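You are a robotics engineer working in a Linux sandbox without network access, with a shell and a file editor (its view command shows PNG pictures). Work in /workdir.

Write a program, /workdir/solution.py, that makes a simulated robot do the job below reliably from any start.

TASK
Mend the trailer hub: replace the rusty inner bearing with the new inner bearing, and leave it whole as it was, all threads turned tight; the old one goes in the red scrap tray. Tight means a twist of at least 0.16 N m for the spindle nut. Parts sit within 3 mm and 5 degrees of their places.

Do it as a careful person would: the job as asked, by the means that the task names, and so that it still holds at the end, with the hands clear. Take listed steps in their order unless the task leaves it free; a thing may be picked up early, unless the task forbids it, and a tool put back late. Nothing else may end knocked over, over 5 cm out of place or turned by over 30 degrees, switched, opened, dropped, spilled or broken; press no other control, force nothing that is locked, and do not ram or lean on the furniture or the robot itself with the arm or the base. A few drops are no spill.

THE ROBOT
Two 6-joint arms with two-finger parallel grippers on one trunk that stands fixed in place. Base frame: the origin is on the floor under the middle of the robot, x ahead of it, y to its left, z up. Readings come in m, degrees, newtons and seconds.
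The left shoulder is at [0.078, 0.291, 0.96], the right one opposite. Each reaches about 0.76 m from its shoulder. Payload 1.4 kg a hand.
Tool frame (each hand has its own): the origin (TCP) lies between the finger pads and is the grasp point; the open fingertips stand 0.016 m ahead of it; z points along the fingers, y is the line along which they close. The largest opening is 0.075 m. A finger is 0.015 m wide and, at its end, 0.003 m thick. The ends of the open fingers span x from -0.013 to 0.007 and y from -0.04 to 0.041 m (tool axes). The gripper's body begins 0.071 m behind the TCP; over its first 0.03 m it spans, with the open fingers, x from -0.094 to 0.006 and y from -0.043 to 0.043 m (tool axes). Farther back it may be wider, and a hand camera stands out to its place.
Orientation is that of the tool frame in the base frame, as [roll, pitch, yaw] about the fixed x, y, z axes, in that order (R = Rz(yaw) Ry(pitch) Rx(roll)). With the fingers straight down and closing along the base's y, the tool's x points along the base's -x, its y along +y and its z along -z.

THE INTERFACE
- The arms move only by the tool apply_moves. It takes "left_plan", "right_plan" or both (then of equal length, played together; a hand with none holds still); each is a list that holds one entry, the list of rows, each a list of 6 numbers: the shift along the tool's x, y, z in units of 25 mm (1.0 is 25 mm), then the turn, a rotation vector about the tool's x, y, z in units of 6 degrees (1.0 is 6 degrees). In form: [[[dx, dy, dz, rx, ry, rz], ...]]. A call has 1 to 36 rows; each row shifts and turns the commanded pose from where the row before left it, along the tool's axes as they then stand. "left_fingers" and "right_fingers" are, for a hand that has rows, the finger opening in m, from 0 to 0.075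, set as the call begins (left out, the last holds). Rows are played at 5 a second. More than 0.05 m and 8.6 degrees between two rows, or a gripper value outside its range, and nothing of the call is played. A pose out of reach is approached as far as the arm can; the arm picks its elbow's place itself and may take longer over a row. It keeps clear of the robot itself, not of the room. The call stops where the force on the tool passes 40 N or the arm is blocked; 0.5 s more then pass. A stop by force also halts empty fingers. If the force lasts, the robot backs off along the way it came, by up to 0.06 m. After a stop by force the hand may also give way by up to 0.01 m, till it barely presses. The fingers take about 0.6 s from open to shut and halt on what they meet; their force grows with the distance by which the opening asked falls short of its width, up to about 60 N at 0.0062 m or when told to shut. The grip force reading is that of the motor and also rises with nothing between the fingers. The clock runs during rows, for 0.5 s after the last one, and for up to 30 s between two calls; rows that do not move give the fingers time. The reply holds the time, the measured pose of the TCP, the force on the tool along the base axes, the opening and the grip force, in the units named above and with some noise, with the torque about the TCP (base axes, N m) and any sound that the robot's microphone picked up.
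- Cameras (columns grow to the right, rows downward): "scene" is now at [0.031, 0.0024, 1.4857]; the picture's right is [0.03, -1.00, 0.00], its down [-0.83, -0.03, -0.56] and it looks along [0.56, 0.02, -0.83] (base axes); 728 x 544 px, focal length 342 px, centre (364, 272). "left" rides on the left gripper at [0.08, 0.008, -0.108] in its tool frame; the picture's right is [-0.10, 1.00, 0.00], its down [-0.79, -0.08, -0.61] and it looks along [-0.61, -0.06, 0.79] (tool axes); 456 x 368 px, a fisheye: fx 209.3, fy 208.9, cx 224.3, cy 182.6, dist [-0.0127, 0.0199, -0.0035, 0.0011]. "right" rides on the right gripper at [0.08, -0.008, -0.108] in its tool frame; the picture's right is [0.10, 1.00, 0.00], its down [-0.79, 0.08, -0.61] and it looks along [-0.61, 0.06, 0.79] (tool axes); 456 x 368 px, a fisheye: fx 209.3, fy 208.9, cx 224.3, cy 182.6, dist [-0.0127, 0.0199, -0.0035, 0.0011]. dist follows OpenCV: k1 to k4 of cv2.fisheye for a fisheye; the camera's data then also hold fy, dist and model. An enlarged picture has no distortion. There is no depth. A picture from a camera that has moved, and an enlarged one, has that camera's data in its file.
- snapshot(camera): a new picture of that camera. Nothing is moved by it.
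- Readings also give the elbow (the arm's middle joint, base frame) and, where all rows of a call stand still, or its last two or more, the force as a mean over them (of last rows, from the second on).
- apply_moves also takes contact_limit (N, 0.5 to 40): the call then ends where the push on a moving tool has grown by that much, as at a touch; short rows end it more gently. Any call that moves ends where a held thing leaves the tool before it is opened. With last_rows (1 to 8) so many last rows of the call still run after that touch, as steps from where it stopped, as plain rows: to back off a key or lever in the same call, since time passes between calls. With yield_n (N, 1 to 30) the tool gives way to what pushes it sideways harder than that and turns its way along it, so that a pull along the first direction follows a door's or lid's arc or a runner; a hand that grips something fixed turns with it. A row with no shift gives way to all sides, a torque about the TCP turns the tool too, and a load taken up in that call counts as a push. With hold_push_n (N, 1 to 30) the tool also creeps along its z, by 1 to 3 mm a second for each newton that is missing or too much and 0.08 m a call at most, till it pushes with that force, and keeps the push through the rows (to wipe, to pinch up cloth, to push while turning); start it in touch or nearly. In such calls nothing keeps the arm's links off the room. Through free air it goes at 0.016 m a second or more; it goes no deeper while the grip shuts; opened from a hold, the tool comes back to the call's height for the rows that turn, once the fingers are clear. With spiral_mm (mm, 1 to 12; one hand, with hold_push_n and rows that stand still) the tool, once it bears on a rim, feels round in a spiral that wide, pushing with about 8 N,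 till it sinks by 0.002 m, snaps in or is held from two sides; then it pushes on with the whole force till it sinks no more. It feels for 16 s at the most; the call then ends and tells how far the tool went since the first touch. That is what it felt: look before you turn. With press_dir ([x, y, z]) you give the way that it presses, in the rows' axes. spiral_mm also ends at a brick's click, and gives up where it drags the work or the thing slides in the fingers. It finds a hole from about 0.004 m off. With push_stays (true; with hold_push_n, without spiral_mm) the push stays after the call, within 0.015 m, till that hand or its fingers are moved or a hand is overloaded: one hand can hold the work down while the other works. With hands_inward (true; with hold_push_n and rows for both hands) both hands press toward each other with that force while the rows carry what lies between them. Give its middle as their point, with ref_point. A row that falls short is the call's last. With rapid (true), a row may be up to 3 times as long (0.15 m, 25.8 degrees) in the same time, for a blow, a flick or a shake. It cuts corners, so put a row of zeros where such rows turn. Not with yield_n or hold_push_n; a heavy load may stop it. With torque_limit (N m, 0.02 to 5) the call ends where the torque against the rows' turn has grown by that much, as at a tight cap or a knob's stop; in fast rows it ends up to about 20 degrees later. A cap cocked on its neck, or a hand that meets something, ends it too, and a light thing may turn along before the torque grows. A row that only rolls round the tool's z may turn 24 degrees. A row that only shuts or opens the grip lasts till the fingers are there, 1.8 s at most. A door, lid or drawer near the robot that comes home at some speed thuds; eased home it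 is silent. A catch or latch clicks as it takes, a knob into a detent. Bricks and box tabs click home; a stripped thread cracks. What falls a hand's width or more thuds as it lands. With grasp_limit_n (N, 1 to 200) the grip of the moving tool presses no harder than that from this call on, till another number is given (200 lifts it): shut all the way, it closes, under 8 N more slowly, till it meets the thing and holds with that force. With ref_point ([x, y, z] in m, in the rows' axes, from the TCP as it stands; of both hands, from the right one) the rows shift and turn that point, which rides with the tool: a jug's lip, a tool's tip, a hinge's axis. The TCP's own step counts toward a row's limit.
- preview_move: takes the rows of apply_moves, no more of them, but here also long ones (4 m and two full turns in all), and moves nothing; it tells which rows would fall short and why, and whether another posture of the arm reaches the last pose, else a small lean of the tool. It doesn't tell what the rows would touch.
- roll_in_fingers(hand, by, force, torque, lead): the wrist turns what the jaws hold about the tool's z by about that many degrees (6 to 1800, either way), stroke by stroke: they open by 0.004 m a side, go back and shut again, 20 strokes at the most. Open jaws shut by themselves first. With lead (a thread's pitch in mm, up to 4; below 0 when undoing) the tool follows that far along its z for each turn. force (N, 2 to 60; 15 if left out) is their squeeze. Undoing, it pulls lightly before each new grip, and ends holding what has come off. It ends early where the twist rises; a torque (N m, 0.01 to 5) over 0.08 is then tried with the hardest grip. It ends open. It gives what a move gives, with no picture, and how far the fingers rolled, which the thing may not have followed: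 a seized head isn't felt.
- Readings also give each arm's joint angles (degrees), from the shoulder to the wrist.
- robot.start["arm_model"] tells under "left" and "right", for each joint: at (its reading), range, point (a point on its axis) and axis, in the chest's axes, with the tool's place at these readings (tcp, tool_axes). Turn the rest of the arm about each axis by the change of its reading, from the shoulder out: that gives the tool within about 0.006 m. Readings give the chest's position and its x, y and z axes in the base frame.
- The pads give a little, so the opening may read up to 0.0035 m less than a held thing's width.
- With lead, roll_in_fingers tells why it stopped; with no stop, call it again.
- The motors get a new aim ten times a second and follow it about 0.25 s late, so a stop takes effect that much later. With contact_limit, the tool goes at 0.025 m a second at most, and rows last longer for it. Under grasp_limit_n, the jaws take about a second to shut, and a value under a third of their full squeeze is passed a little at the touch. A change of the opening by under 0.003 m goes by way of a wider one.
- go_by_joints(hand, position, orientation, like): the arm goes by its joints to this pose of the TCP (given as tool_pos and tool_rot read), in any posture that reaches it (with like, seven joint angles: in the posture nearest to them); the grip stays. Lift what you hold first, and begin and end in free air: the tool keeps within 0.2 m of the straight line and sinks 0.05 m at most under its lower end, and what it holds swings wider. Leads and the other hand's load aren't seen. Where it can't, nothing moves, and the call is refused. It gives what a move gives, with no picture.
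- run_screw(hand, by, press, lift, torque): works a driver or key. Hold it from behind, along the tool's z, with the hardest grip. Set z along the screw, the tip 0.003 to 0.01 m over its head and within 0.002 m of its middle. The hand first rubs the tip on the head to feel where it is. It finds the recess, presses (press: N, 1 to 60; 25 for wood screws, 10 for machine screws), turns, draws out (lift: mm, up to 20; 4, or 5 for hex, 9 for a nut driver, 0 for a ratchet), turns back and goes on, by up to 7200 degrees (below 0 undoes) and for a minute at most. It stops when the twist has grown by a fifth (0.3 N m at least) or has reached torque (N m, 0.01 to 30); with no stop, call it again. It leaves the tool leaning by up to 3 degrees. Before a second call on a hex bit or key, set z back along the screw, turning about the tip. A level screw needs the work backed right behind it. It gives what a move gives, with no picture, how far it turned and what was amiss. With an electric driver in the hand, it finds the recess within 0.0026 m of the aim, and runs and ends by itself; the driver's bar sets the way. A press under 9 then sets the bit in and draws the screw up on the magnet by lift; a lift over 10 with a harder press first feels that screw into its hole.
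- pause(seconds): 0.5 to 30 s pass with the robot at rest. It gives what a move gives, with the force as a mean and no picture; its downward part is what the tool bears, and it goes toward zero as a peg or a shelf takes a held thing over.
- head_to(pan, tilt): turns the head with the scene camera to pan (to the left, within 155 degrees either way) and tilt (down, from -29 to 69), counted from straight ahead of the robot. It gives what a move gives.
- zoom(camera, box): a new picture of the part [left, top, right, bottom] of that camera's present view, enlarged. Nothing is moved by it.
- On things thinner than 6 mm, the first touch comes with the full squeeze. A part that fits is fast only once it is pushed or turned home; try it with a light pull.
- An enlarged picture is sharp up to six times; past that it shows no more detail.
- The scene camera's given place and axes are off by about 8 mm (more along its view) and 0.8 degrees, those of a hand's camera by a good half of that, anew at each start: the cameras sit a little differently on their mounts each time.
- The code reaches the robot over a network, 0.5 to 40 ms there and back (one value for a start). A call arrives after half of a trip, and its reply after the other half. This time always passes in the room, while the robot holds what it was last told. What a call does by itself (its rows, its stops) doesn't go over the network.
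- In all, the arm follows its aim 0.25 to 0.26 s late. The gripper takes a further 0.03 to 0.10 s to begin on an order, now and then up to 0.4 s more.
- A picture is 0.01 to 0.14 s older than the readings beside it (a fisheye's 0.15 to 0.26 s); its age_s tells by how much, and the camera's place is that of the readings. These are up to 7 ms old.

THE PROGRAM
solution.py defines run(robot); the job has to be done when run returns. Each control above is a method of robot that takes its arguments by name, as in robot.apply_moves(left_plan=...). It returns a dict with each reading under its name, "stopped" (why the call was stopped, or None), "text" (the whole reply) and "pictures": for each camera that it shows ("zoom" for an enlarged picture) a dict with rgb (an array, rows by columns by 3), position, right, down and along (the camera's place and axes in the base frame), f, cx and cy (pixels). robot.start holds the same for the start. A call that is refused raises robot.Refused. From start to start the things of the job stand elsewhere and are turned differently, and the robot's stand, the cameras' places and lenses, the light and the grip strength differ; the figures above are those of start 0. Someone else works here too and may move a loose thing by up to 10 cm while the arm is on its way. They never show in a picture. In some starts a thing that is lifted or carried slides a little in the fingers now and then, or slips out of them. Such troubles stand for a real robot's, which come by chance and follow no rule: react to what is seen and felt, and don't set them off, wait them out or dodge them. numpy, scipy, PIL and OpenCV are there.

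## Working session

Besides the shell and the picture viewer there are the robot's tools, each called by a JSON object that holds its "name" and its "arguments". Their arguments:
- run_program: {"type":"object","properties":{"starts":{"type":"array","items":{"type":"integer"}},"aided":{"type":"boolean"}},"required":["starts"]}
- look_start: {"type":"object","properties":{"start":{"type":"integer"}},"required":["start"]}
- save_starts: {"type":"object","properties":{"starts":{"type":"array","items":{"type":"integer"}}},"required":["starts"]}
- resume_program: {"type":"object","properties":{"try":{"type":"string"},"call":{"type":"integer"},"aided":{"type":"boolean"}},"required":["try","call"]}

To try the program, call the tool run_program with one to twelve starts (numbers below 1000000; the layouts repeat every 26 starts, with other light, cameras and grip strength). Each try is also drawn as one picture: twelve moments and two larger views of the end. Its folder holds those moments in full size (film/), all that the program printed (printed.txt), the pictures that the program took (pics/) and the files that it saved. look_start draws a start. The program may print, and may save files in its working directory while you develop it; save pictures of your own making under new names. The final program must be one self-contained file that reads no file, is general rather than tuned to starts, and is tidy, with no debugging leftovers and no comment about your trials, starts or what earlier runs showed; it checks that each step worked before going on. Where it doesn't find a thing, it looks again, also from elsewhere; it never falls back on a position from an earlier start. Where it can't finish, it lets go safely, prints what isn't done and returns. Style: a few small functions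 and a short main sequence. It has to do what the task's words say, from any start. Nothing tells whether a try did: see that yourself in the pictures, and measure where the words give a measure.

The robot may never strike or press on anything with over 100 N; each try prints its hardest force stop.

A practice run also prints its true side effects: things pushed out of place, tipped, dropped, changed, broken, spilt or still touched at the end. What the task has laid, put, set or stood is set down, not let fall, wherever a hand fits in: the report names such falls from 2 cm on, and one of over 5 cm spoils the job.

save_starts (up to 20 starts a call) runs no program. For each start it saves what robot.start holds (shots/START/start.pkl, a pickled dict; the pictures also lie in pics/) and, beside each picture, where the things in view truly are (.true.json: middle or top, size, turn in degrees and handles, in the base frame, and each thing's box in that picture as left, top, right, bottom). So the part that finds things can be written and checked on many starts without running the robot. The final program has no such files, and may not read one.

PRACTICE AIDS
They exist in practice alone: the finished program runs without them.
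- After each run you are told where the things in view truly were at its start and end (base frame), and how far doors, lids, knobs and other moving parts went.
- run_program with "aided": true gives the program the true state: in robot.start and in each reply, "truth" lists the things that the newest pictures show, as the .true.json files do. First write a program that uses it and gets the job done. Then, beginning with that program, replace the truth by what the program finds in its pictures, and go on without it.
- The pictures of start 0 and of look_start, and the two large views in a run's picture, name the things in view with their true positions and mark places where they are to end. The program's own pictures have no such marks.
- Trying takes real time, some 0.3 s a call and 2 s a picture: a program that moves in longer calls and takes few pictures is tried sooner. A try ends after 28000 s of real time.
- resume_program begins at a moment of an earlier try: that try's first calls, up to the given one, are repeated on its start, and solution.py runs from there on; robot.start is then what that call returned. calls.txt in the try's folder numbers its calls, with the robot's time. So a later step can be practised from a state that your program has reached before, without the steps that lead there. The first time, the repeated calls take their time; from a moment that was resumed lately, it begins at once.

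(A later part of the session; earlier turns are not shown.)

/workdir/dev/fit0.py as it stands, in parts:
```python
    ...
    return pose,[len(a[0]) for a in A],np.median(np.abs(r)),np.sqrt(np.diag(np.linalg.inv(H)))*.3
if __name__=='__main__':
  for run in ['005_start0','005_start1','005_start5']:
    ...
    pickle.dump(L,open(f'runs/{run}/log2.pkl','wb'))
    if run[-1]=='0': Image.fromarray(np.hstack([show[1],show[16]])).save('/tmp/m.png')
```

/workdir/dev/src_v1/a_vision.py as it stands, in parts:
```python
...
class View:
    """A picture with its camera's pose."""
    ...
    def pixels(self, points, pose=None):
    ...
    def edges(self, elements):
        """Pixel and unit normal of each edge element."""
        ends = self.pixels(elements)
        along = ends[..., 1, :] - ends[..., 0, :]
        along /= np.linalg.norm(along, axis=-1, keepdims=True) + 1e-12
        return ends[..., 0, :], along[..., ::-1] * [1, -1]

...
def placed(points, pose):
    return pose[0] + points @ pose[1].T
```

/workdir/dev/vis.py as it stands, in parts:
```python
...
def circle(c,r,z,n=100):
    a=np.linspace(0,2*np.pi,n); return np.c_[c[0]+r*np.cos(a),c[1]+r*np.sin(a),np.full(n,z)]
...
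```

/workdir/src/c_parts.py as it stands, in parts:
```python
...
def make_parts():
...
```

```bash
cd /workdir; awk '/CARRY rusty/{c++} c==1' runs/022_start16/log.txt | grep -v "see rusty 0.[0-3].*err \[-\?[0-9][0-9]" | cut -c1-150 | head -32; echo; awk '/CARRY new/{c++} c>=1' runs/022_start3/log.txt | cut -c1-150
```

```text
 245.0 === CARRY rusty bearing [0. 0. 50.] y-32 t[0. 0.] -> [-59.2 -277.2 22. ] y-59 t[0. 0.] lean 32 previews 12 call 259
 248.2 #260 l 10r [1.4 0.8 111.6] y-32 t[0.1 -0.3] lag [2. 0.8 2.4] F [0.3 -0.3 1.6] Tz -0.02 w 0.0625 0.0 
 248.2  see rusty 0.52 [-0.8 0.2 51.7] y-32 t[0. 0.] | err [0.2 0.2 1.7] y-90 t0 | look [-1. 4.2 -0.5] [0.6 0.9 -0.1]
 249.6 #263 l 3r [-0. 0.5 62.6] y-32 t[-0.3 0.2] lag [2.8 1.1 1.2] F [0. 0.4 1.4] Tz 0.0 w 0.0625 0.2 
 249.6  see rusty 0.49 [-1. 0.5 51.1] y-32 t[0.1 -0.1] | err [0. 0.5 1.1] y-90 t0 | look [0.8 2.5 -0.9] [0.1 0.3 0. ]
 251.0 #266 l 3r [-2.7 0.1 49.8] y-32 t[0.1 0.1] lag [1. 0.7 -0. ] F [-1. 0.5 0.7] Tz -0.04 w 0.0625 0.0 
 251.0  see rusty 0.45 [-0.8 0.2 50.7] y-32 t[-0. -0.1] | err [0.2 0.2 0.7] y-90 t0 | look [0.2 -0.3 -0.3] [0. -0.1 0.1]
 251.9 #269 l 1r [-1.3 -0.8 49.9] y-32 t[-0.1 0.2] lag [1.3 -0.1 -0.4] F [-2.4 1.8 0.2] Tz -0.05 w 0.0625 0.0 
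 251.9  see rusty 0.45 [-0.9 0.4 50.3] y-32 t[0.1 -0. ] | err [0.1 0.4 0.3] y-90 t0 | look [-0.5 0.2 -0.5] [-0.1 0. -0.1]
 253.6 #272 l 1r [-0. 0. 49.8] y-32 t[-0.2 -0.1] lag [3. 0.5 0. ] F [-1.6 0.7 0.8] Tz -0.02 w 0.0442 51.8 {'grasp_limit_n': 60}
 255.1 #273 l 5r [-0.5 -0.2 59.8] y-32 t[-0.1 -0.2] lag [2.6 0.3 -2. ] F [0.5 0. -3. ] Tz 0.0 w 0.0442 51.8 
 256.8 #274 l 6r [-2.2 1.8 137.8] y-32 t[0.8 -0.6] lag [0.3 2.1 -4.1] F [-0.5 -0.5 -1.4] Tz 0.01 w 0.0442 51.7 
 256.8  see rusty 0.75 [-3.3 1. 137.9] y-32 t[1. -0.5] | err [-0.3 0. 0.9] y-89 t1 | look [-0.7 -1. -0.8] [0.1 0. -0.1]
 260.5 #277 l 14r [-54.9 -279.3 54.1] y-58 t[-0.1 0.5] lag [4.6 -0. -3. ] F [-1.1 3. -1.5] Tz 0.0 w 0.0442 52.2 
 260.5  see rusty 0.80 [-54.2 -276. 50.6] y-59 t[-0.3 -1. ] | err [-1.2 -1. -0.4] y-116 t1 | look [0.8 2.9 -3.6] [1.4 -0.2 -0.1]
 261.7  STOP stopped in row 2 (left hand): the force on the tool changed 
 261.7  ODD apply_moves {'stopped in row 2 (left hand)': "the force on the tool changed by as much as was asked; the commanded pose now lies on the ro
 261.7 #280 l 8r [-55.8 -274.7 49.2] y-59 t[-0.1 -1.3] lag [0. 0. 0.] F [-1.2 3.1 -0.7] Tz 0.02 w 0.0442 51.9 {'contact_limit': 4}
 261.7  see rusty 0.79 [-55.1 -273.7 48.7] y-58 t[0.1 -1.5] | err [-1.1 0.3 -0.3] y-116 t2 | look [0.7 1. -0.5] [0.2 0.2 0. ]
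 263.0  STOP stopped in row 2 (left hand): the force on the tool changed 
 263.0  ODD apply_moves {'stopped in row 2 (left hand)': "the force on the tool changed by as much as was asked; the commanded pose now lies on the ro
 263.0 #283 l 7r [-55.4 -272. 44.1] y-59 t[0.1 -1.5] lag [0. 0. 0.] F [1.4 -2.2 -1.4] Tz 0.03 w 0.0442 51.8 {'contact_limit': 4}
 263.0  see rusty 0.80 [-55.5 -271.5 44.3] y-59 t[0.3 -1.4] | err [-0.5 0.5 0.3] y-116 t2 | look [-0. 0.4 0.2] [0. 0.2 -0.1]
 264.3  STOP stopped in row 3 (left hand): the force on the tool changed 
 264.3  ODD apply_moves {'stopped in row 3 (left hand)': "the force on the tool changed by as much as was asked; the commanded pose now lies on the ro
 264.3 #286 l 6r [-57.3 -271.6 38.8] y-59 t[0.5 -1.6] lag [0. 0. 0.] F [1.2 -3.2 -0.5] Tz -0.02 w 0.0442 51.8 {'contact_limit': 4}
 264.3  see rusty 0.83 [-51. -276.1 41.9] y-59 t[8.3 -15.7] | err [5. -5.1 3.9] y-116 t2 | look [1.2 1. -0.1] [0. 0. 0.2]
 265.5  STOP stopped in row 2 (left hand): the force on the tool changed 
 265.5  ODD apply_moves {'stopped in row 2 (left hand)': "the force on the tool changed by as much as was asked; the commanded pose now lies on the ro
 265.5 #289 l 7r [-52.3 -274.5 41.2] y-59 t[8.4 -15.8] lag [0. 0. 0.] F [-1.9 2.7 -0.5] Tz 0.02 w 0.0442 52.0 {'contact_limit': 4}
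 265.5  see rusty 0.88 [-46.7 -281.2 39.6] y-58 t[8.1 -15.9] | err [10.3 -11.2 0.6] y-116 t2 | look [0.4 0.2 1.1] [-0.1 -0. 0. ]
 266.7 #292 l 1r [-46. -281.5 40.1] y-58 t[8.2 -15.8] lag [0.7 -0.3 0.5] F [-0.7 3.2 0.3] Tz 0.02 w 0.0633 0.2 

 284.2 === CARRY new bearing [-86.2 -156.9 16.9] y-38 t[0. 0.] -> [0. 0. 50.] y-16 t[0. 0.] lean 17 previews 2 call 304
 286.5 #305 l 8r [-87.2 -156.6 42.6] y-38 t[-0. 0.2] lag [0.5 -1. -0. ] F [0.9 -0.7 2.6] Tz 0.02 w 0.0629 0.0 
 286.5  see new b 0.85 [-84.4 -156.9 18.2] y-38 t[0.1 -0. ] | err [-0.4 0.1 0.2] y-29 t0 | look [-2.4 -2.9 3.1] [-0.3 -0.1 0.1]
 287.7 #308 l 2r [-85.4 -157.1 30.7] y-38 t[0. 0.1] lag [-0.6 -1.2 0.4] F [-1.7 1.5 0.7] Tz 0.02 w 0.0629 0.0 
 287.7  see new b 0.84 [-84.2 -157.2 18.3] y-38 t[0. -0.] | err [-0.2 -0.2 0.3] y-29 t0 | look [-0.2 -1.2 -0.1] [-0.1 0.1 -0.1]
 289.0 #311 l 3r [-83.6 -157.6 18.5] y-38 t[0.3 -0.2] lag [0. -1.5 0.7] F [-2.1 0.7 1.2] Tz -0.02 w 0.0629 0.0 
 289.0  see new b 0.84 [-84.2 -157. 18.5] y-38 t[0. -0.] | err [-0.2 0. 0.5] y-29 t0 | look [-0.2 -0.2 0.1] [-0. 0.1 0. ]
 290.6 #314 l 1r [-84.3 -159.4 18.4] y-38 t[0.4 0.1] lag [-0.5 -3.2 0.5] F [0.7 -1.6 2.8] Tz 0.02 w 0.044 60.1 {'grasp_limit_n': 60}
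 292.0 #315 l 4r [-84.7 -158. 26.2] y-38 t[0.5 -0.2] lag [-0.9 -1.8 -3.7] F [1.1 -0.1 -2. ] Tz -0.01 w 0.044 59.7 
 292.0  see new b 0.85 [-85.9 -157.5 25.2] y-38 t[0.7 -0.1] | err [0.1 -0.5 0.2] y-29 t1 | look [-0.4 0. -1. ] [0.1 0.1 -0.1]
 294.8 #318 l 10r [1.8 1.7 143.1] y-17 t[-0.6 -0.3] lag [0.9 -0.1 -0.6] F [-3.4 1.6 -2. ] Tz -0.02 w 0.044 59.6 
 294.8  see new b 0.79 [1.3 0.8 145.6] y-16 t[-0.9 0.5] | err [-0.7 -0.2 1.6] y-7 t1 | look [-0.4 -1. 2.4] [-0.7 -0.3 0.3]
 295.7 #321 l 1r [0.3 0.7 143. ] y-16 t[-0.4 0.4] lag [0.7 0.2 -1.8] F [-2.7 1.2 -2. ] Tz 0.05 w 0.044 60.0 
 295.7  see new b 0.79 [0.4 0.7 143.5] y-16 t[-0.5 0.5] | err [-0.6 0.7 1.5] y-7 t0 | look [0.1 0.1 0.5] [-0. -0.1 -0. ]
 296.7 #324 l 1r [-0.2 -0.1 143.5] y-16 t[-0.3 0.1] lag [0.3 -0.1 -1.5] F [-1. -0.1 -1.4] Tz -0.02 w 0.044 60.2 
 296.7  see new b 0.80 [-0.1 0.1 142.5] y-16 t[-0.1 -0. ] | err [-1.1 0.1 1.5] y-7 t0 | look [0.1 0.2 -1. ] [0.1 0.1 0.1]
 298.3  STOP stopped in row 4 (left hand): the force on the tool changed 
 298.3  ODD apply_moves {'stopped in row 4 (left hand)': "the force on the tool changed by as much as was asked; the commanded pose now lies on the ro
 298.3 #327 l 20r [-0.6 -0.2 129.6] y-16 t[0.1 -0.1] lag [0. 0. 0.] F [4.9 -2. -1.7] Tz -0.02 w 0.044 59.5 {'contact_limit': 4}
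 298.3  see new b 0.77 [-0.5 -0.2 129.1] y-16 t[0. -0.] | err [-0.5 -0.2 1.1] y-7 t0 | look [0.1 -0. -0.4] [-0.1 0. -0.1]
 300.1  STOP stopped in row 5 (left hand): the force on the tool changed 
 300.1  ODD apply_moves {'stopped in row 5 (left hand)': "the force on the tool changed by as much as was asked; the commanded pose now lies on the ro
 300.1 #330 l 18r [-0.5 0.7 112.8] y-16 t[0.1 -0. ] lag [0. 0. 0.] F [0.8 0. -1.8] Tz 0.0 w 0.044 59.7 {'contact_limit': 4}
 300.1  see new b 0.79 [-0.7 -0.1 113.3] y-16 t[0.1 -0.1] | err [-0.7 -0.1 1.3] y-7 t0 | look [-0.2 -0.8 0.5] [-0. 0.1 -0.1]
 301.3  STOP stopped in row 2 (left hand): the force on the tool changed 
 301.3  ODD apply_moves {'stopped in row 2 (left hand)': "the force on the tool changed by as much as was asked; the commanded pose now lies on the ro
 301.3 #333 l 14r [-0.4 -0.6 112.8] y-16 t[0.3 -0.1] lag [0. 0. 0.] F [5.1 -1.8 -1.1] Tz 0.04 w 0.044 59.9 {'contact_limit': 4}
 301.3  see new b 0.79 [0.3 -0.3 113.7] y-16 t[0.1 -0. ] | err [0.3 -0.3 2.7] y-7 t0 | look [0.7 0.3 0.8] [-0.1 -0.2 0.1]
 302.5 #336 l 2r [0.8 -0.6 116. ] y-16 t[-0.2 0.2] lag [0.5 -0.3 -1.7] F [-0.4 0.5 -1.8] Tz 0.0 w 0.044 59.9 
 302.5  see new b 0.78 [0. -0.5 114.9] y-16 t[0. -0.] | err [-1. 0.5 0.9] y-7 t0 | look [-0.7 0.1 -1.1] [0.1 0.2 0. ]
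 306.5  STOP stopped in row 15 (left hand): the force on the tool changed
 306.5  ODD apply_moves {'stopped in row 15 (left hand)': "the force on the tool changed by as much as was asked; the commanded pose now lies on the r
 306.5 #339 l 15r [0. 0.6 50.5] y-16 t[0.4 -0.2] lag [0. 0. 0.] F [3.2 -0.3 1.2] Tz 0.02 w 0.044 59.7 {'contact_limit': 4}
 306.5  see new b 0.57 [-0.3 -0.3 51.1] y-16 t[0.4 -0.1] | err [-0.3 -0.3 1.1] y-7 t0 | look [-0.3 -0.9 0.7] [-0.1 0. -0.1]
 307.7 #342 l 1r [1.2 -1.7 51.6] y-17 t[0.1 -0. ] lag [1.5 -1.4 0.5] F [-1.8 1.3 0. ] Tz -0.01 w 0.0629 0.1 
 307.7  see new b 0.61 [-0.4 -0.3 51.1] y-16 t[-0.1 -0. ] | err [-0.4 -0.3 1.1] y-7 t0 | look [0.4 1.1 -0.1] [-0. -0.1 0.1]
 307.7 === CARRY hub [-8.8 158.1 54.6] y1 t[0.5 0. ] -> [0. 0. 76.] y0 t[0. 0.] lean 17 previews 2 call 346
 310.6 #347 l 11r [-7.9 158.5 90.7] y1 t[0.4 -0. ] lag [2.4 -1.1 -1.9] F [1.2 -0.2 -0.9] Tz 0.0 w 0.0728 0.0 
 310.6  see hub 0.65 [-8.3 158.6 54.4] y-1 t[0.2 0.2] | err [-0.3 0.6 1.4] y-91 t0 | look [-0.5 -2.2 0.5] [-0.7 -0.2 -0.3]
 311.8 #350 l 2r [-8.6 158.3 68.8] y-1 t[-0.1 0.2] lag [2.1 -1.5 0.5] F [-2.7 0. 0.5] Tz 0.0 w 0.0728 0.0 
 311.8  see hub 0.64 [-8.6 158.3 54.1] y-1 t[-0.1 0.2] | err [-0.6 0.3 1.1] y-91 t0 | look [-0.1 -1.2 0.6] [0. -0.1 -0.1]
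 313.1 #353 l 3r [-8.8 158.5 53.9] y-1 t[-0.2 0.2] lag [1.8 -1.2 0.2] F [-0.9 -1.2 0.9] Tz -0.03 w 0.0728 0.1 
 313.1  see hub 0.62 [-8.6 158.3 53.9] y-1 t[-0.1 0.1] | err [-0.6 0.3 0.9] y-91 t0 | look [0.1 -0.9 -0.3] [0.1 -0. 0.1]
 314.7 #356 l 1r [-8.8 157.7 53.4] y-1 t[-0.3 -0. ] lag [1.8 -1.1 0.1] F [0.6 0.3 1. ] Tz 0.0 w 0.0546 59.7 {'grasp_limit_n': 60}
 316.3 #357 l 5r [-13.3 157.4 59.1] y-1 t[1.4 0. ] lag [-2.7 -1.4 -6.2] F [-1. 0.4 -7.8] Tz 0.02 w 0.0546 59.8 
 316.3  see hub 0.53 [-13.7 157.4 58.1] y-1 t[1.6 0.1] | err [0.3 -0.6 1.1] y-90 t2 | look [-0.5 0.1 -1.4] [-0. 0.2 0.1]
 319.3 #360 l 11r [-2. 0.9 174.1] y-0 t[0.2 -0.2] lag [-4.7 -0.5 -7.1] F [3.8 -1.1 -5.3] Tz 0.0 w 0.0546 60.2 
 319.3  see hub 0.45 [-2.1 4.2 173.3] y0 t[0.3 -0.7] | err [-1.1 0.2 1.3] y-90 t1 | look [-0.1 3.2 -0.8] [0.6 0.1 0. ]
 320.3 #363 l 1r [-0. 2.7 175.7] y0 t[-0. -0.2] lag [-3.9 0.5 -5.2] F [2.9 0.4 -4.7] Tz 0.02 w 0.0546 60.3 
 320.3  see hub 0.48 [0.2 3.3 176.2] y-0 t[-0.1 -0.6] | err [-0.8 0.3 1.2] y-90 t1 | look [0.2 0.8 0.6] [0.3 -0.1 -0.2]
 321.3 #366 l 1r [-0. 1.6 175.1] y-0 t[-0.1 -0.6] lag [-4. 0.8 -5. ] F [-2.8 2. -7.1] Tz -0.02 w 0.0546 60.2 
 321.3  see hub 0.49 [-0.1 2.1 175.4] y1 t[-0.4 -0.7] | err [-1.1 0.1 1.4] y-90 t0 | look [0. 0.5 -0.1] [-0.2 0. 0.3]
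 322.3 #369 l 1r [0. 0.4 173.8] y0 t[-0.1 -0.2] lag [-4. 0.4 -5.8] F [-8. 2.2 -8.9] Tz 0.0 w 0.0546 59.5 
 322.3  see hub 0.47 [-0.5 -0.1 174.4] y-0 t[-0.2 -0.2] | err [-1.5 -0.1 1.4] y-90 t0 | look [-0.5 -0.5 0.6] [0. -0. -0.1]
 323.6  STOP stopped in row 2 (left hand): the force on the tool changed 
 323.6  ODD apply_moves {'stopped in row 2 (left hand)': "the force on the tool changed by as much as was asked; the commanded pose now lies on the ro
 323.6 #372 l 21r [-4.3 1. 169.8] y-0 t[0.9 -0.5] lag [0. 0. 0.] F [-1.4 0.5 -6.7] Tz 0.02 w 0.0546 60.1 {'contact_limit': 4}
 323.6  see hub 0.47 [-3.5 0.8 169.4] y0 t[0.8 -0.6] | err [-0.5 -0.2 1.4] y-90 t2 | look [0.8 -0.2 -0.4] [0. 0.1 0. ]
 324.8  STOP stopped in row 2 (left hand): the force on the tool changed 
 324.8  ODD apply_moves {'stopped in row 2 (left hand)': "the force on the tool changed by as much as was asked; the commanded pose now lies on the ro
 324.8 #375 l 20r [-6.6 1.6 164. ] y0 t[1.9 -0.9] lag [0. 0. 0.] F [-3.5 1.6 -7.9] Tz 0.01 w 0.0546 60.2 {'contact_limit': 4}
 324.8  see hub 0.47 [-6.6 1.5 163.7] y0 t[2.5 -0.9] | err [-0.6 -0.5 1.7] y-90 t3 | look [0.1 0. -0.1] [0. -0. 0.]
 326.0  STOP stopped in row 2 (left hand): the force on the tool changed 
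 326.0  ODD apply_moves {'stopped in row 2 (left hand)': "the force on the tool changed by as much as was asked; the commanded pose now lies on the ro
 326.0 #378 l 19r [-9.3 2.1 159.4] y0 t[3.4 -1.2] lag [0. 0. 0.] F [-2.8 0.5 -7.3] Tz 0.02 w 0.0546 59.5 {'contact_limit': 4}
 326.0  see hub 0.46 [-9.2 2.5 159.5] y0 t[3.1 -1. ] | err [0.8 -0.5 1.5] y-90 t4 | look [0. 0.3 0.3] [-0.1 -0. 0.1]
 327.3  STOP stopped in row 2 (left hand): the force on the tool changed 
 327.3  ODD apply_moves {'stopped in row 2 (left hand)': "the force on the tool changed by as much as was asked; the commanded pose now lies on the ro
 327.3 #381 l 19r [-11.4 3. 154. ] y0 t[3.8 -1.2] lag [0. 0. 0.] F [-2.3 1.5 -6.8] Tz 0.01 w 0.0546 60.0 {'contact_limit': 4}
 327.3  see hub 0.47 [-9.5 3.1 153.6] y1 t[4.4 -1.2] | err [2.5 0.1 0.6] y-90 t4 | look [0.1 0.1 -0. ] [0. 0.1 0. ]
 328.5 #384 l 2r [-8.3 2.9 157.9] y1 t[4.3 -1.1] lag [1.2 -0.2 0.3] F [-4.3 1.9 -7.5] Tz -0.01 w 0.0546 60.0 
 328.5  see hub 0.48 [-10.6 2.9 157.9] y-0 t[3.8 -1.1] | err [0.4 -0.1 0.9] y-90 t4 | look [-0.6 -0. -0.4] [0.1 -0.1 -0. ]
 329.5 #387 l 1r [-5.8 2. 156.4] y-0 t[2.1 -0.5] lag [-0.3 0.7 -1.2] F [9.1 -2.9 -5.5] Tz 0.0 w 0.0546 60.0 
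 329.5  see hub 0.46 [-7. 1.7 155.4] y1 t[2.6 -0.8] | err [0. 0.7 1.4] y-90 t3 | look [-1.1 -0.2 -1.3] [0.3 0.5 -0.1]
 330.6 #390 l 1r [-3.9 0.4 155.5] y0 t[1.2 -0.5] lag [-1.4 0.4 -2.5] F [-0.6 -0.2 -6.1] Tz 0.01 w 0.0546 60.1 
 330.6  see hub 0.47 [-2.9 0.3 155.8] y-0 t[1.1 -0.1] | err [-0.9 0.3 0.8] y-90 t1 | look [0.9 -0.1 0.6] [-0.2 -0.1 0.3]
 331.6 #393 l 1r [-1.7 0.6 157.7] y-0 t[0.4 0.1] lag [-1.9 0.8 -1.9] F [0.3 0. -7. ] Tz -0.02 w 0.0546 60.1 
 331.6  see hub 0.48 [-1.3 0.1 158. ] y-0 t[0.3 0.1] | err [-0.3 0.1 1. ] y-90 t0 | look [0.3 -0.6 0.2] [0. -0.2 -0.3]
 332.6 #396 l 1r [-1.3 0.1 157.9] y-0 t[0.3 0. ] lag [-2.7 0.9 -1.9] F [0.5 -0.4 -7.3] Tz 0.02 w 0.0546 60.0 
 333.5  STOP stopped in row 2 (left hand): the force on the tool changed 
 333.5  ODD apply_moves {'stopped in row 2 (left hand)': "the force on the tool changed by as much as was asked; the commanded pose now lies on the ro
 333.5 #397 l 18r [-5.2 1.2 153.5] y-0 t[1.5 -0.3] lag [0. 0. 0.] F [-2.7 0.5 -7.3] Tz -0.01 w 0.0546 60.1 {'contact_limit': 4}
 333.5  see hub 0.47 [-5.1 1. 154.2] y-0 t[1.2 -0.6] | err [-0.1 0. 1.2] y-90 t2 | look [0.1 0.1 0.4] [-0.1 -0. -0. ]
 334.7  STOP stopped in row 2 (left hand): the force on the tool changed 
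 334.7  ODD apply_moves {'stopped in row 2 (left hand)': "the force on the tool changed by as much as was asked; the commanded pose now lies on the ro
 334.7 #400 l 17r [-8.3 1.8 149.4] y-0 t[2.2 -0.9] lag [0. 0. 0.] F [-2.7 1.3 -7.2] Tz -0.01 w 0.0546 60.0 {'contact_limit': 4}
 334.7  see hub 0.46 [-8.3 2.1 149.6] y-0 t[2.2 -0.9] | err [-0.3 0.1 1.6] y-90 t3 | look [0. 0.2 0.2] [-0. 0. 0.]
 335.9  STOP stopped in row 2 (left hand): the force on the tool changed 
 335.9  ODD apply_moves {'stopped in row 2 (left hand)': "the force on the tool changed by as much as was asked; the commanded pose now lies on the ro
 335.9 #403 l 17r [-10.7 3. 144.9] y-0 t[3.1 -1.1] lag [0. 0. 0.] F [-2.2 0.8 -6.1] Tz -0.01 w 0.0546 60.6 {'contact_limit': 4}
 335.9  see hub 0.48 [-10.7 2.7 145.2] y-0 t[2.9 -1.4] | err [0.3 -0.3 1.2] y-90 t4 | look [0.1 -0.3 0.1] [0. -0.1 0.1]
 337.3  STOP stopped in row 3 (left hand): the force on the tool changed 
 337.3  ODD apply_moves {'stopped in row 3 (left hand)': "the force on the tool changed by as much as was asked; the commanded pose now lies on the ro
 337.3 #406 l 16r [-10.9 2.8 138.7] y0 t[3.1 -1.4] lag [0. 0. 0.] F [-2.8 1.6 -6.2] Tz -0.02 w 0.0546 59.9 {'contact_limit': 4}
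 337.3  see hub 0.49 [-11.5 2.4 139.3] y-0 t[-0.3 -1.3] | err [-0.5 -0.6 1.3] y-90 t1 | look [0. -0.2 0.6] [-0. -0.1 -0.1]
 338.5 #409 l 2r [-12.3 2.4 142.4] y-0 t[-0.1 -1.4] lag [-0.8 0. -0.9] F [-2.9 0.7 -7.2] Tz -0.02 w 0.0546 60.4 
 338.5  see hub 0.48 [-12.3 2.6 142.3] y0 t[-0.2 -1.5] | err [-0.3 -0.4 1.3] y-90 t1 | look [0.1 0.2 -0.2] [-0. -0. 0.1]
 339.5 #412 l 1r [-5.8 1.6 141.8] y0 t[0.3 -0.8] lag [-1.7 0.6 -1.5] F [-8.3 2.4 -7.9] Tz -0.01 w 0.0546 59.7 
 339.5  see hub 0.49 [-7.4 1. 140.5] y-0 t[0.4 -0.5] | err [-1.4 -0. 0.5] y-90 t0 | look [-1.6 -1. -1. ] [0.1 0.1 -0.2]
 340.5 #415 l 1r [-3.3 0.7 140.7] y-0 t[0.1 -0.4] lag [-2.1 0.8 -2.4] F [-8.3 3. -7.3] Tz 0.02 w 0.0546 60.0 
 340.5  see hub 0.46 [-2.6 0.6 141.8] y-0 t[-0.1 -0.4] | err [-1.6 0.6 0.8] y-90 t0 | look [0.7 0. 1. ] [-0.1 -0.1 0. ]
 341.5 #418 l 1r [-0.3 -0.3 143.3] y-0 t[-0.1 -0.3] lag [-1.3 0.3 -1.3] F [-3.6 0.4 -6.9] Tz 0.01 w 0.0546 60.0 
 341.5  see hub 0.50 [0.1 0.3 142.7] y-0 t[-0.2 -0.1] | err [-0.9 0.3 0.7] y-90 t0 | look [0.4 0.4 -0.6] [0. 0.1 0.1]
 342.7  STOP stopped in row 2 (left hand): the force on the tool changed 
 342.7  ODD apply_moves {'stopped in row 2 (left hand)': "the force on the tool changed by as much as was asked; the commanded pose now lies on the ro
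 342.7 #421 l 15r [-1.6 0.9 136. ] y-0 t[0.4 -0.1] lag [0. 0. 0.] F [3.7 -1.1 -6.8] Tz -0.01 w 0.0546 60.3 {'contact_limit': 4}
 342.7  see hub 0.48 [-1.6 0.5 135.9] y-0 t[0.6 -0. ] | err [-0.6 0.5 0.9] y-90 t1 | look [0.1 -0.3 -0.1] [0. 0. -0.]
 343.9  STOP stopped in row 2 (left hand): the force on the tool changed 
 343.9  ODD apply_moves {'stopped in row 2 (left hand)': "the force on the tool changed by as much as was asked; the commanded pose now lies on the ro
 343.9 #424 l 14r [-3.5 1. 131.9] y-0 t[1.3 -0.2] lag [0. 0. 0.] F [-0.6 0.4 -5.5] Tz 0.01 w 0.0546 60.0 {'contact_limit': 4}
 343.9  see hub 0.48 [-3.3 1. 132.5] y-0 t[1.1 -0.3] | err [-0.3 0. 1.5] y-90 t1 | look [0.2 -0.1 0.4] [0. -0.1 0. ]
 345.1  STOP stopped in row 2 (left hand): the force on the tool changed 
 345.1  ODD apply_moves {'stopped in row 2 (left hand)': "the force on the tool changed by as much as was asked; the commanded pose now lies on the ro
 345.1 #427 l 13r [-4.2 1.2 127.5] y-0 t[1.4 -0.5] lag [0. 0. 0.] F [-2. 0.1 -7.5] Tz 0.01 w 0.0546 60.3 {'contact_limit': 4}
 345.1  see hub 0.49 [-4.2 1.6 127.1] y0 t[1.8 -0.4] | err [-0.2 0.6 1.1] y-90 t2 | look [-0.1 0.4 -0.2] [-0. 0.1 0. ]
 346.3  STOP stopped in row 2 (left hand): the force on the tool changed 
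 346.3  ODD apply_moves {'stopped in row 2 (left hand)': "the force on the tool changed by as much as was asked; the commanded pose now lies on the ro
 346.3 #430 l 12r [-5.7 2.1 123.3] y0 t[2.3 -0.5] lag [0. 0. 0.] F [-2.7 0.9 -7.7] Tz 0.03 w 0.0546 60.2 {'contact_limit': 4}
 346.3  see hub 0.49 [-5.4 2. 123.4] y-0 t[2.1 -0.4] | err [0.6 0. 1.4] y-90 t2 | look [0.4 -0.1 0.2] [0. -0. 0.]
 347.5 #433 l 2r [-5.3 2.3 126. ] y-0 t[2.2 -0.5] lag [0.1 0.3 -1.4] F [2.1 0.1 -6.3] Tz 0.02 w 0.0546 60.0 
 347.5  see hub 0.45 [-5.4 2.3 126.1] y-1 t[2.1 -0.2] | err [0.6 0.3 1.1] y-90 t2 | look [-0.1 -0.2 -0.1] [-0.1 0. -0. ]
 348.5 #436 l 1r [-3.3 1.3 125.5] y-0 t[1.4 -0.1] lag [-1.1 0.7 -1.9] F [8.2 -2.3 -6.5] Tz -0.05 w 0.0546 59.9 
 348.5  see hub 0.48 [-3.5 1.8 124.6] y-0 t[1.3 -0.3] | err [-0.5 0.8 1.6] y-90 t2 | look [-0.2 0.6 -1. ] [0. 0. -0.2]
 349.5 #439 l 1r [-1.6 -0. 125.4] y-0 t[0.5 -0.1] lag [-1.2 -0. -2. ] F [7.7 -2. -5. ] Tz 0.01 w 0.0546 59.8 
 349.5  see hub 0.51 [-1.9 1.2 125.5] y-0 t[0.7 -0.1] | err [-0.9 0.2 1.5] y-90 t1 | look [-0.2 1.2 0.2] [-0. 0.3 0.3]
 350.5 #442 l 1r [-0.7 1.1 126.6] y-0 t[0.2 0.1] lag [-1.2 0.6 -1.2] F [-5.4 2.5 -7.4] Tz 0.0 w 0.0546 60.1 
 350.5  see hub 0.48 [-0.8 0.8 126. ] y1 t[0.6 -0.4] | err [-0.8 -0.2 -0. ] y-90 t0 | look [-0.1 -0.1 -0.5] [0.1 -0. -0. ]
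 351.8  STOP stopped in row 2 (left hand): the force on the tool changed 
 351.8  ODD apply_moves {'stopped in row 2 (left hand)': "the force on the tool changed by as much as was asked; the commanded pose now lies on the ro
 351.8 #445 l 12r [-1.8 0.7 121.3] y1 t[1. -0.6] lag [0. 0. 0.] F [-3.6 1.3 -5.8] Tz -0.01 w 0.0546 60.3 {'contact_limit': 4}
 351.8  see hub 0.47 [-0.6 1. 122.8] y0 t[0.7 -0.5] | err [-0.6 -0. 0.8] y-90 t1 | look [1.1 0.3 1.6] [-0. -0.3 0.1]
 352.9  STOP stopped in row 2 (left hand): the force on the tool changed 
 352.9  ODD apply_moves {'stopped in row 2 (left hand)': "the force on the tool changed by as much as was asked; the commanded pose now lies on the ro
 352.9 #448 l 11r [-2.2 2.5 118.3] y1 t[1.4 -0.7] lag [0. 0. 0.] F [-2.2 1.1 -6.8] Tz 0.0 w 0.0546 60.1 {'contact_limit': 4}
 352.9  see hub 0.48 [-2.7 1.8 118. ] y0 t[1.3 -0.3] | err [0.3 -0.2 1. ] y-90 t1 | look [-0.5 -1. -0. ] [-0. -0. -0.1]
 354.5  STOP stopped in row 4 (left hand): the force on the tool changed 
 354.5  ODD apply_moves {'stopped in row 4 (left hand)': "the force on the tool changed by as much as was asked; the commanded pose now lies on the ro
 354.5 #451 l 10r [-3.4 2.1 104.6] y-0 t[1.5 -0.2] lag [0. 0. 0.] F [3.8 -0.4 -5.7] Tz 0.0 w 0.0546 59.4 {'contact_limit': 4}
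 354.5  see hub 0.51 [-3.3 1.6 104.6] y0 t[1.4 -0.3] | err [0.7 -0.4 1.6] y-90 t2 | look [0.2 -0.5 -0.2] [0.1 0.1 0. ]
 355.7  STOP stopped in row 2 (left hand): the force on the tool changed 
 355.7  ODD apply_moves {'stopped in row 2 (left hand)': "the force on the tool changed by as much as was asked; the commanded pose now lies on the ro
 355.7 #454 l 7r [-4.1 0.6 100. ] y0 t[1.5 -0.5] lag [0. 0. 0.] F [-4.1 0.6 -6.8] Tz 0.01 w 0.0546 60.0 {'contact_limit': 4}
 355.7  see hub 0.51 [-3.7 2. 100.3] y0 t[1.5 -0.3] | err [0.3 0. 1.3] y-90 t2 | look [0.4 1.4 0.4] [-0.1 -0. 0.1]
 356.9 #457 l 2r [-4.1 2.1 103.6] y0 t[1.6 -0.3] lag [-0.4 0.1 -0.7] F [-2.2 0.6 -6.7] Tz -0.03 w 0.0546 60.0 
 356.9 PRINT Not finished: the hub does not go onto its seat
```

```bash
cd /workdir && cat > dev/rec.py <<'E'
# python3 dev/rec.py RUN call1 call2 ...  -> /tmp/m.png : seek records with the fitted edges
import sys,pickle,glob,numpy as np,cv2
src=''.join(open(f).read() for f in sorted(glob.glob('/workdir/src/*.py'))); exec(src)
def load(run): return pickle.load(open(f'/workdir/runs/{run}/rec.pkl','rb'))
PARTS={p.name:p for p in make_parts().values()}
def draw(r,pose=None,scale=1.4,plain=False):
    v=View(r['data'],r['cam']); im=cv2.resize(r['data']['rgb'][...,::-1].copy(),None,fx=scale,fy=scale,interpolation=cv2.INTER_CUBIC)
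    if not plain:
        for p in v.pixels(placed(PARTS[r['part']].edges[:,0],pose or r['out'][0])): cv2.circle(im,(int(p[0]*scale*4),int(p[1]*scale*4)),3,(0,255,255),-1,cv2.LINE_AA,2)
    cv2.putText(im,f"{r['n']} {r['out'][1]:.2f}",(4,14),0,.5,(0,255,0)); return im
def sheet(ims,cols=3,size=(420,420)):
    ims=[cv2.resize(i,size) for i in ims]; ims+=[ims[0]*0]*(-len(ims)%cols)
    cv2.imwrite('/tmp/m.png',np.vstack([np.hstack(ims[i:i+cols]) for i in range(0,len(ims),cols)]))
if __name__=='__main__':
    R=load(sys.argv[1]); ims=[]
    for n in sys.argv[2:]:
        r=min(R,key=lambda r:abs(r['n']-int(n))); ims.append(draw(r))
    sheet(ims)
E
python3 dev/rec.py 022_start16 285 288 291
```

```text
(no output)
```

View /tmp/m.png

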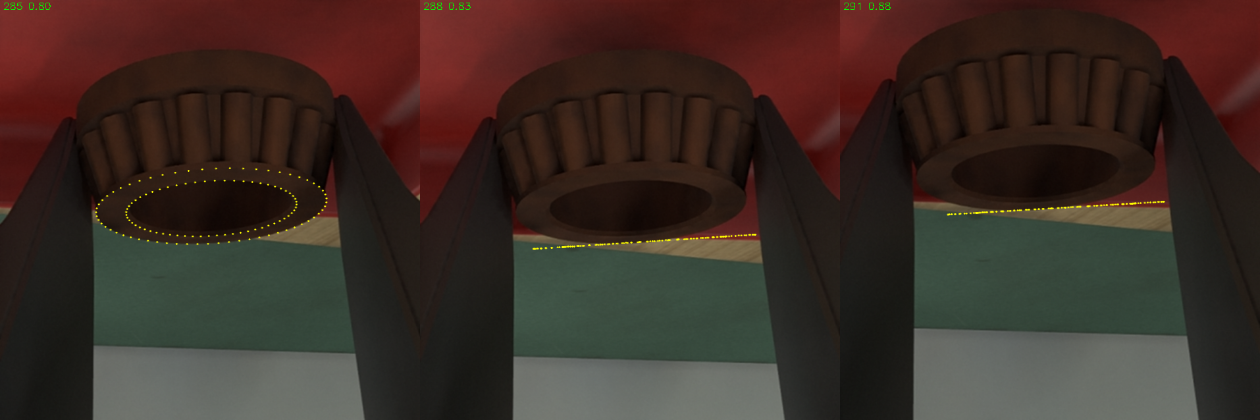

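```bash
cd /workdir && cat > /tmp/v.py <<'E'
import sys; sys.path.insert(0,'/workdir/dev')
from rec import *
R=load('022_start3'); ims=[]
for name in PARTS:
    rr=[r for r in R if r['part']==name and r['kw'].get('lean')]
    if rr: ims.append(draw(rr[0]))
rr=[r for r in R if r['part']=='new bearing' and r['kw'].get('lean')]; ims.append(draw(rr[3])); ims.append(draw(rr[-2]))
sheet(ims,3)
E
python3 /tmp/v.py
```

```text
(no output)
```

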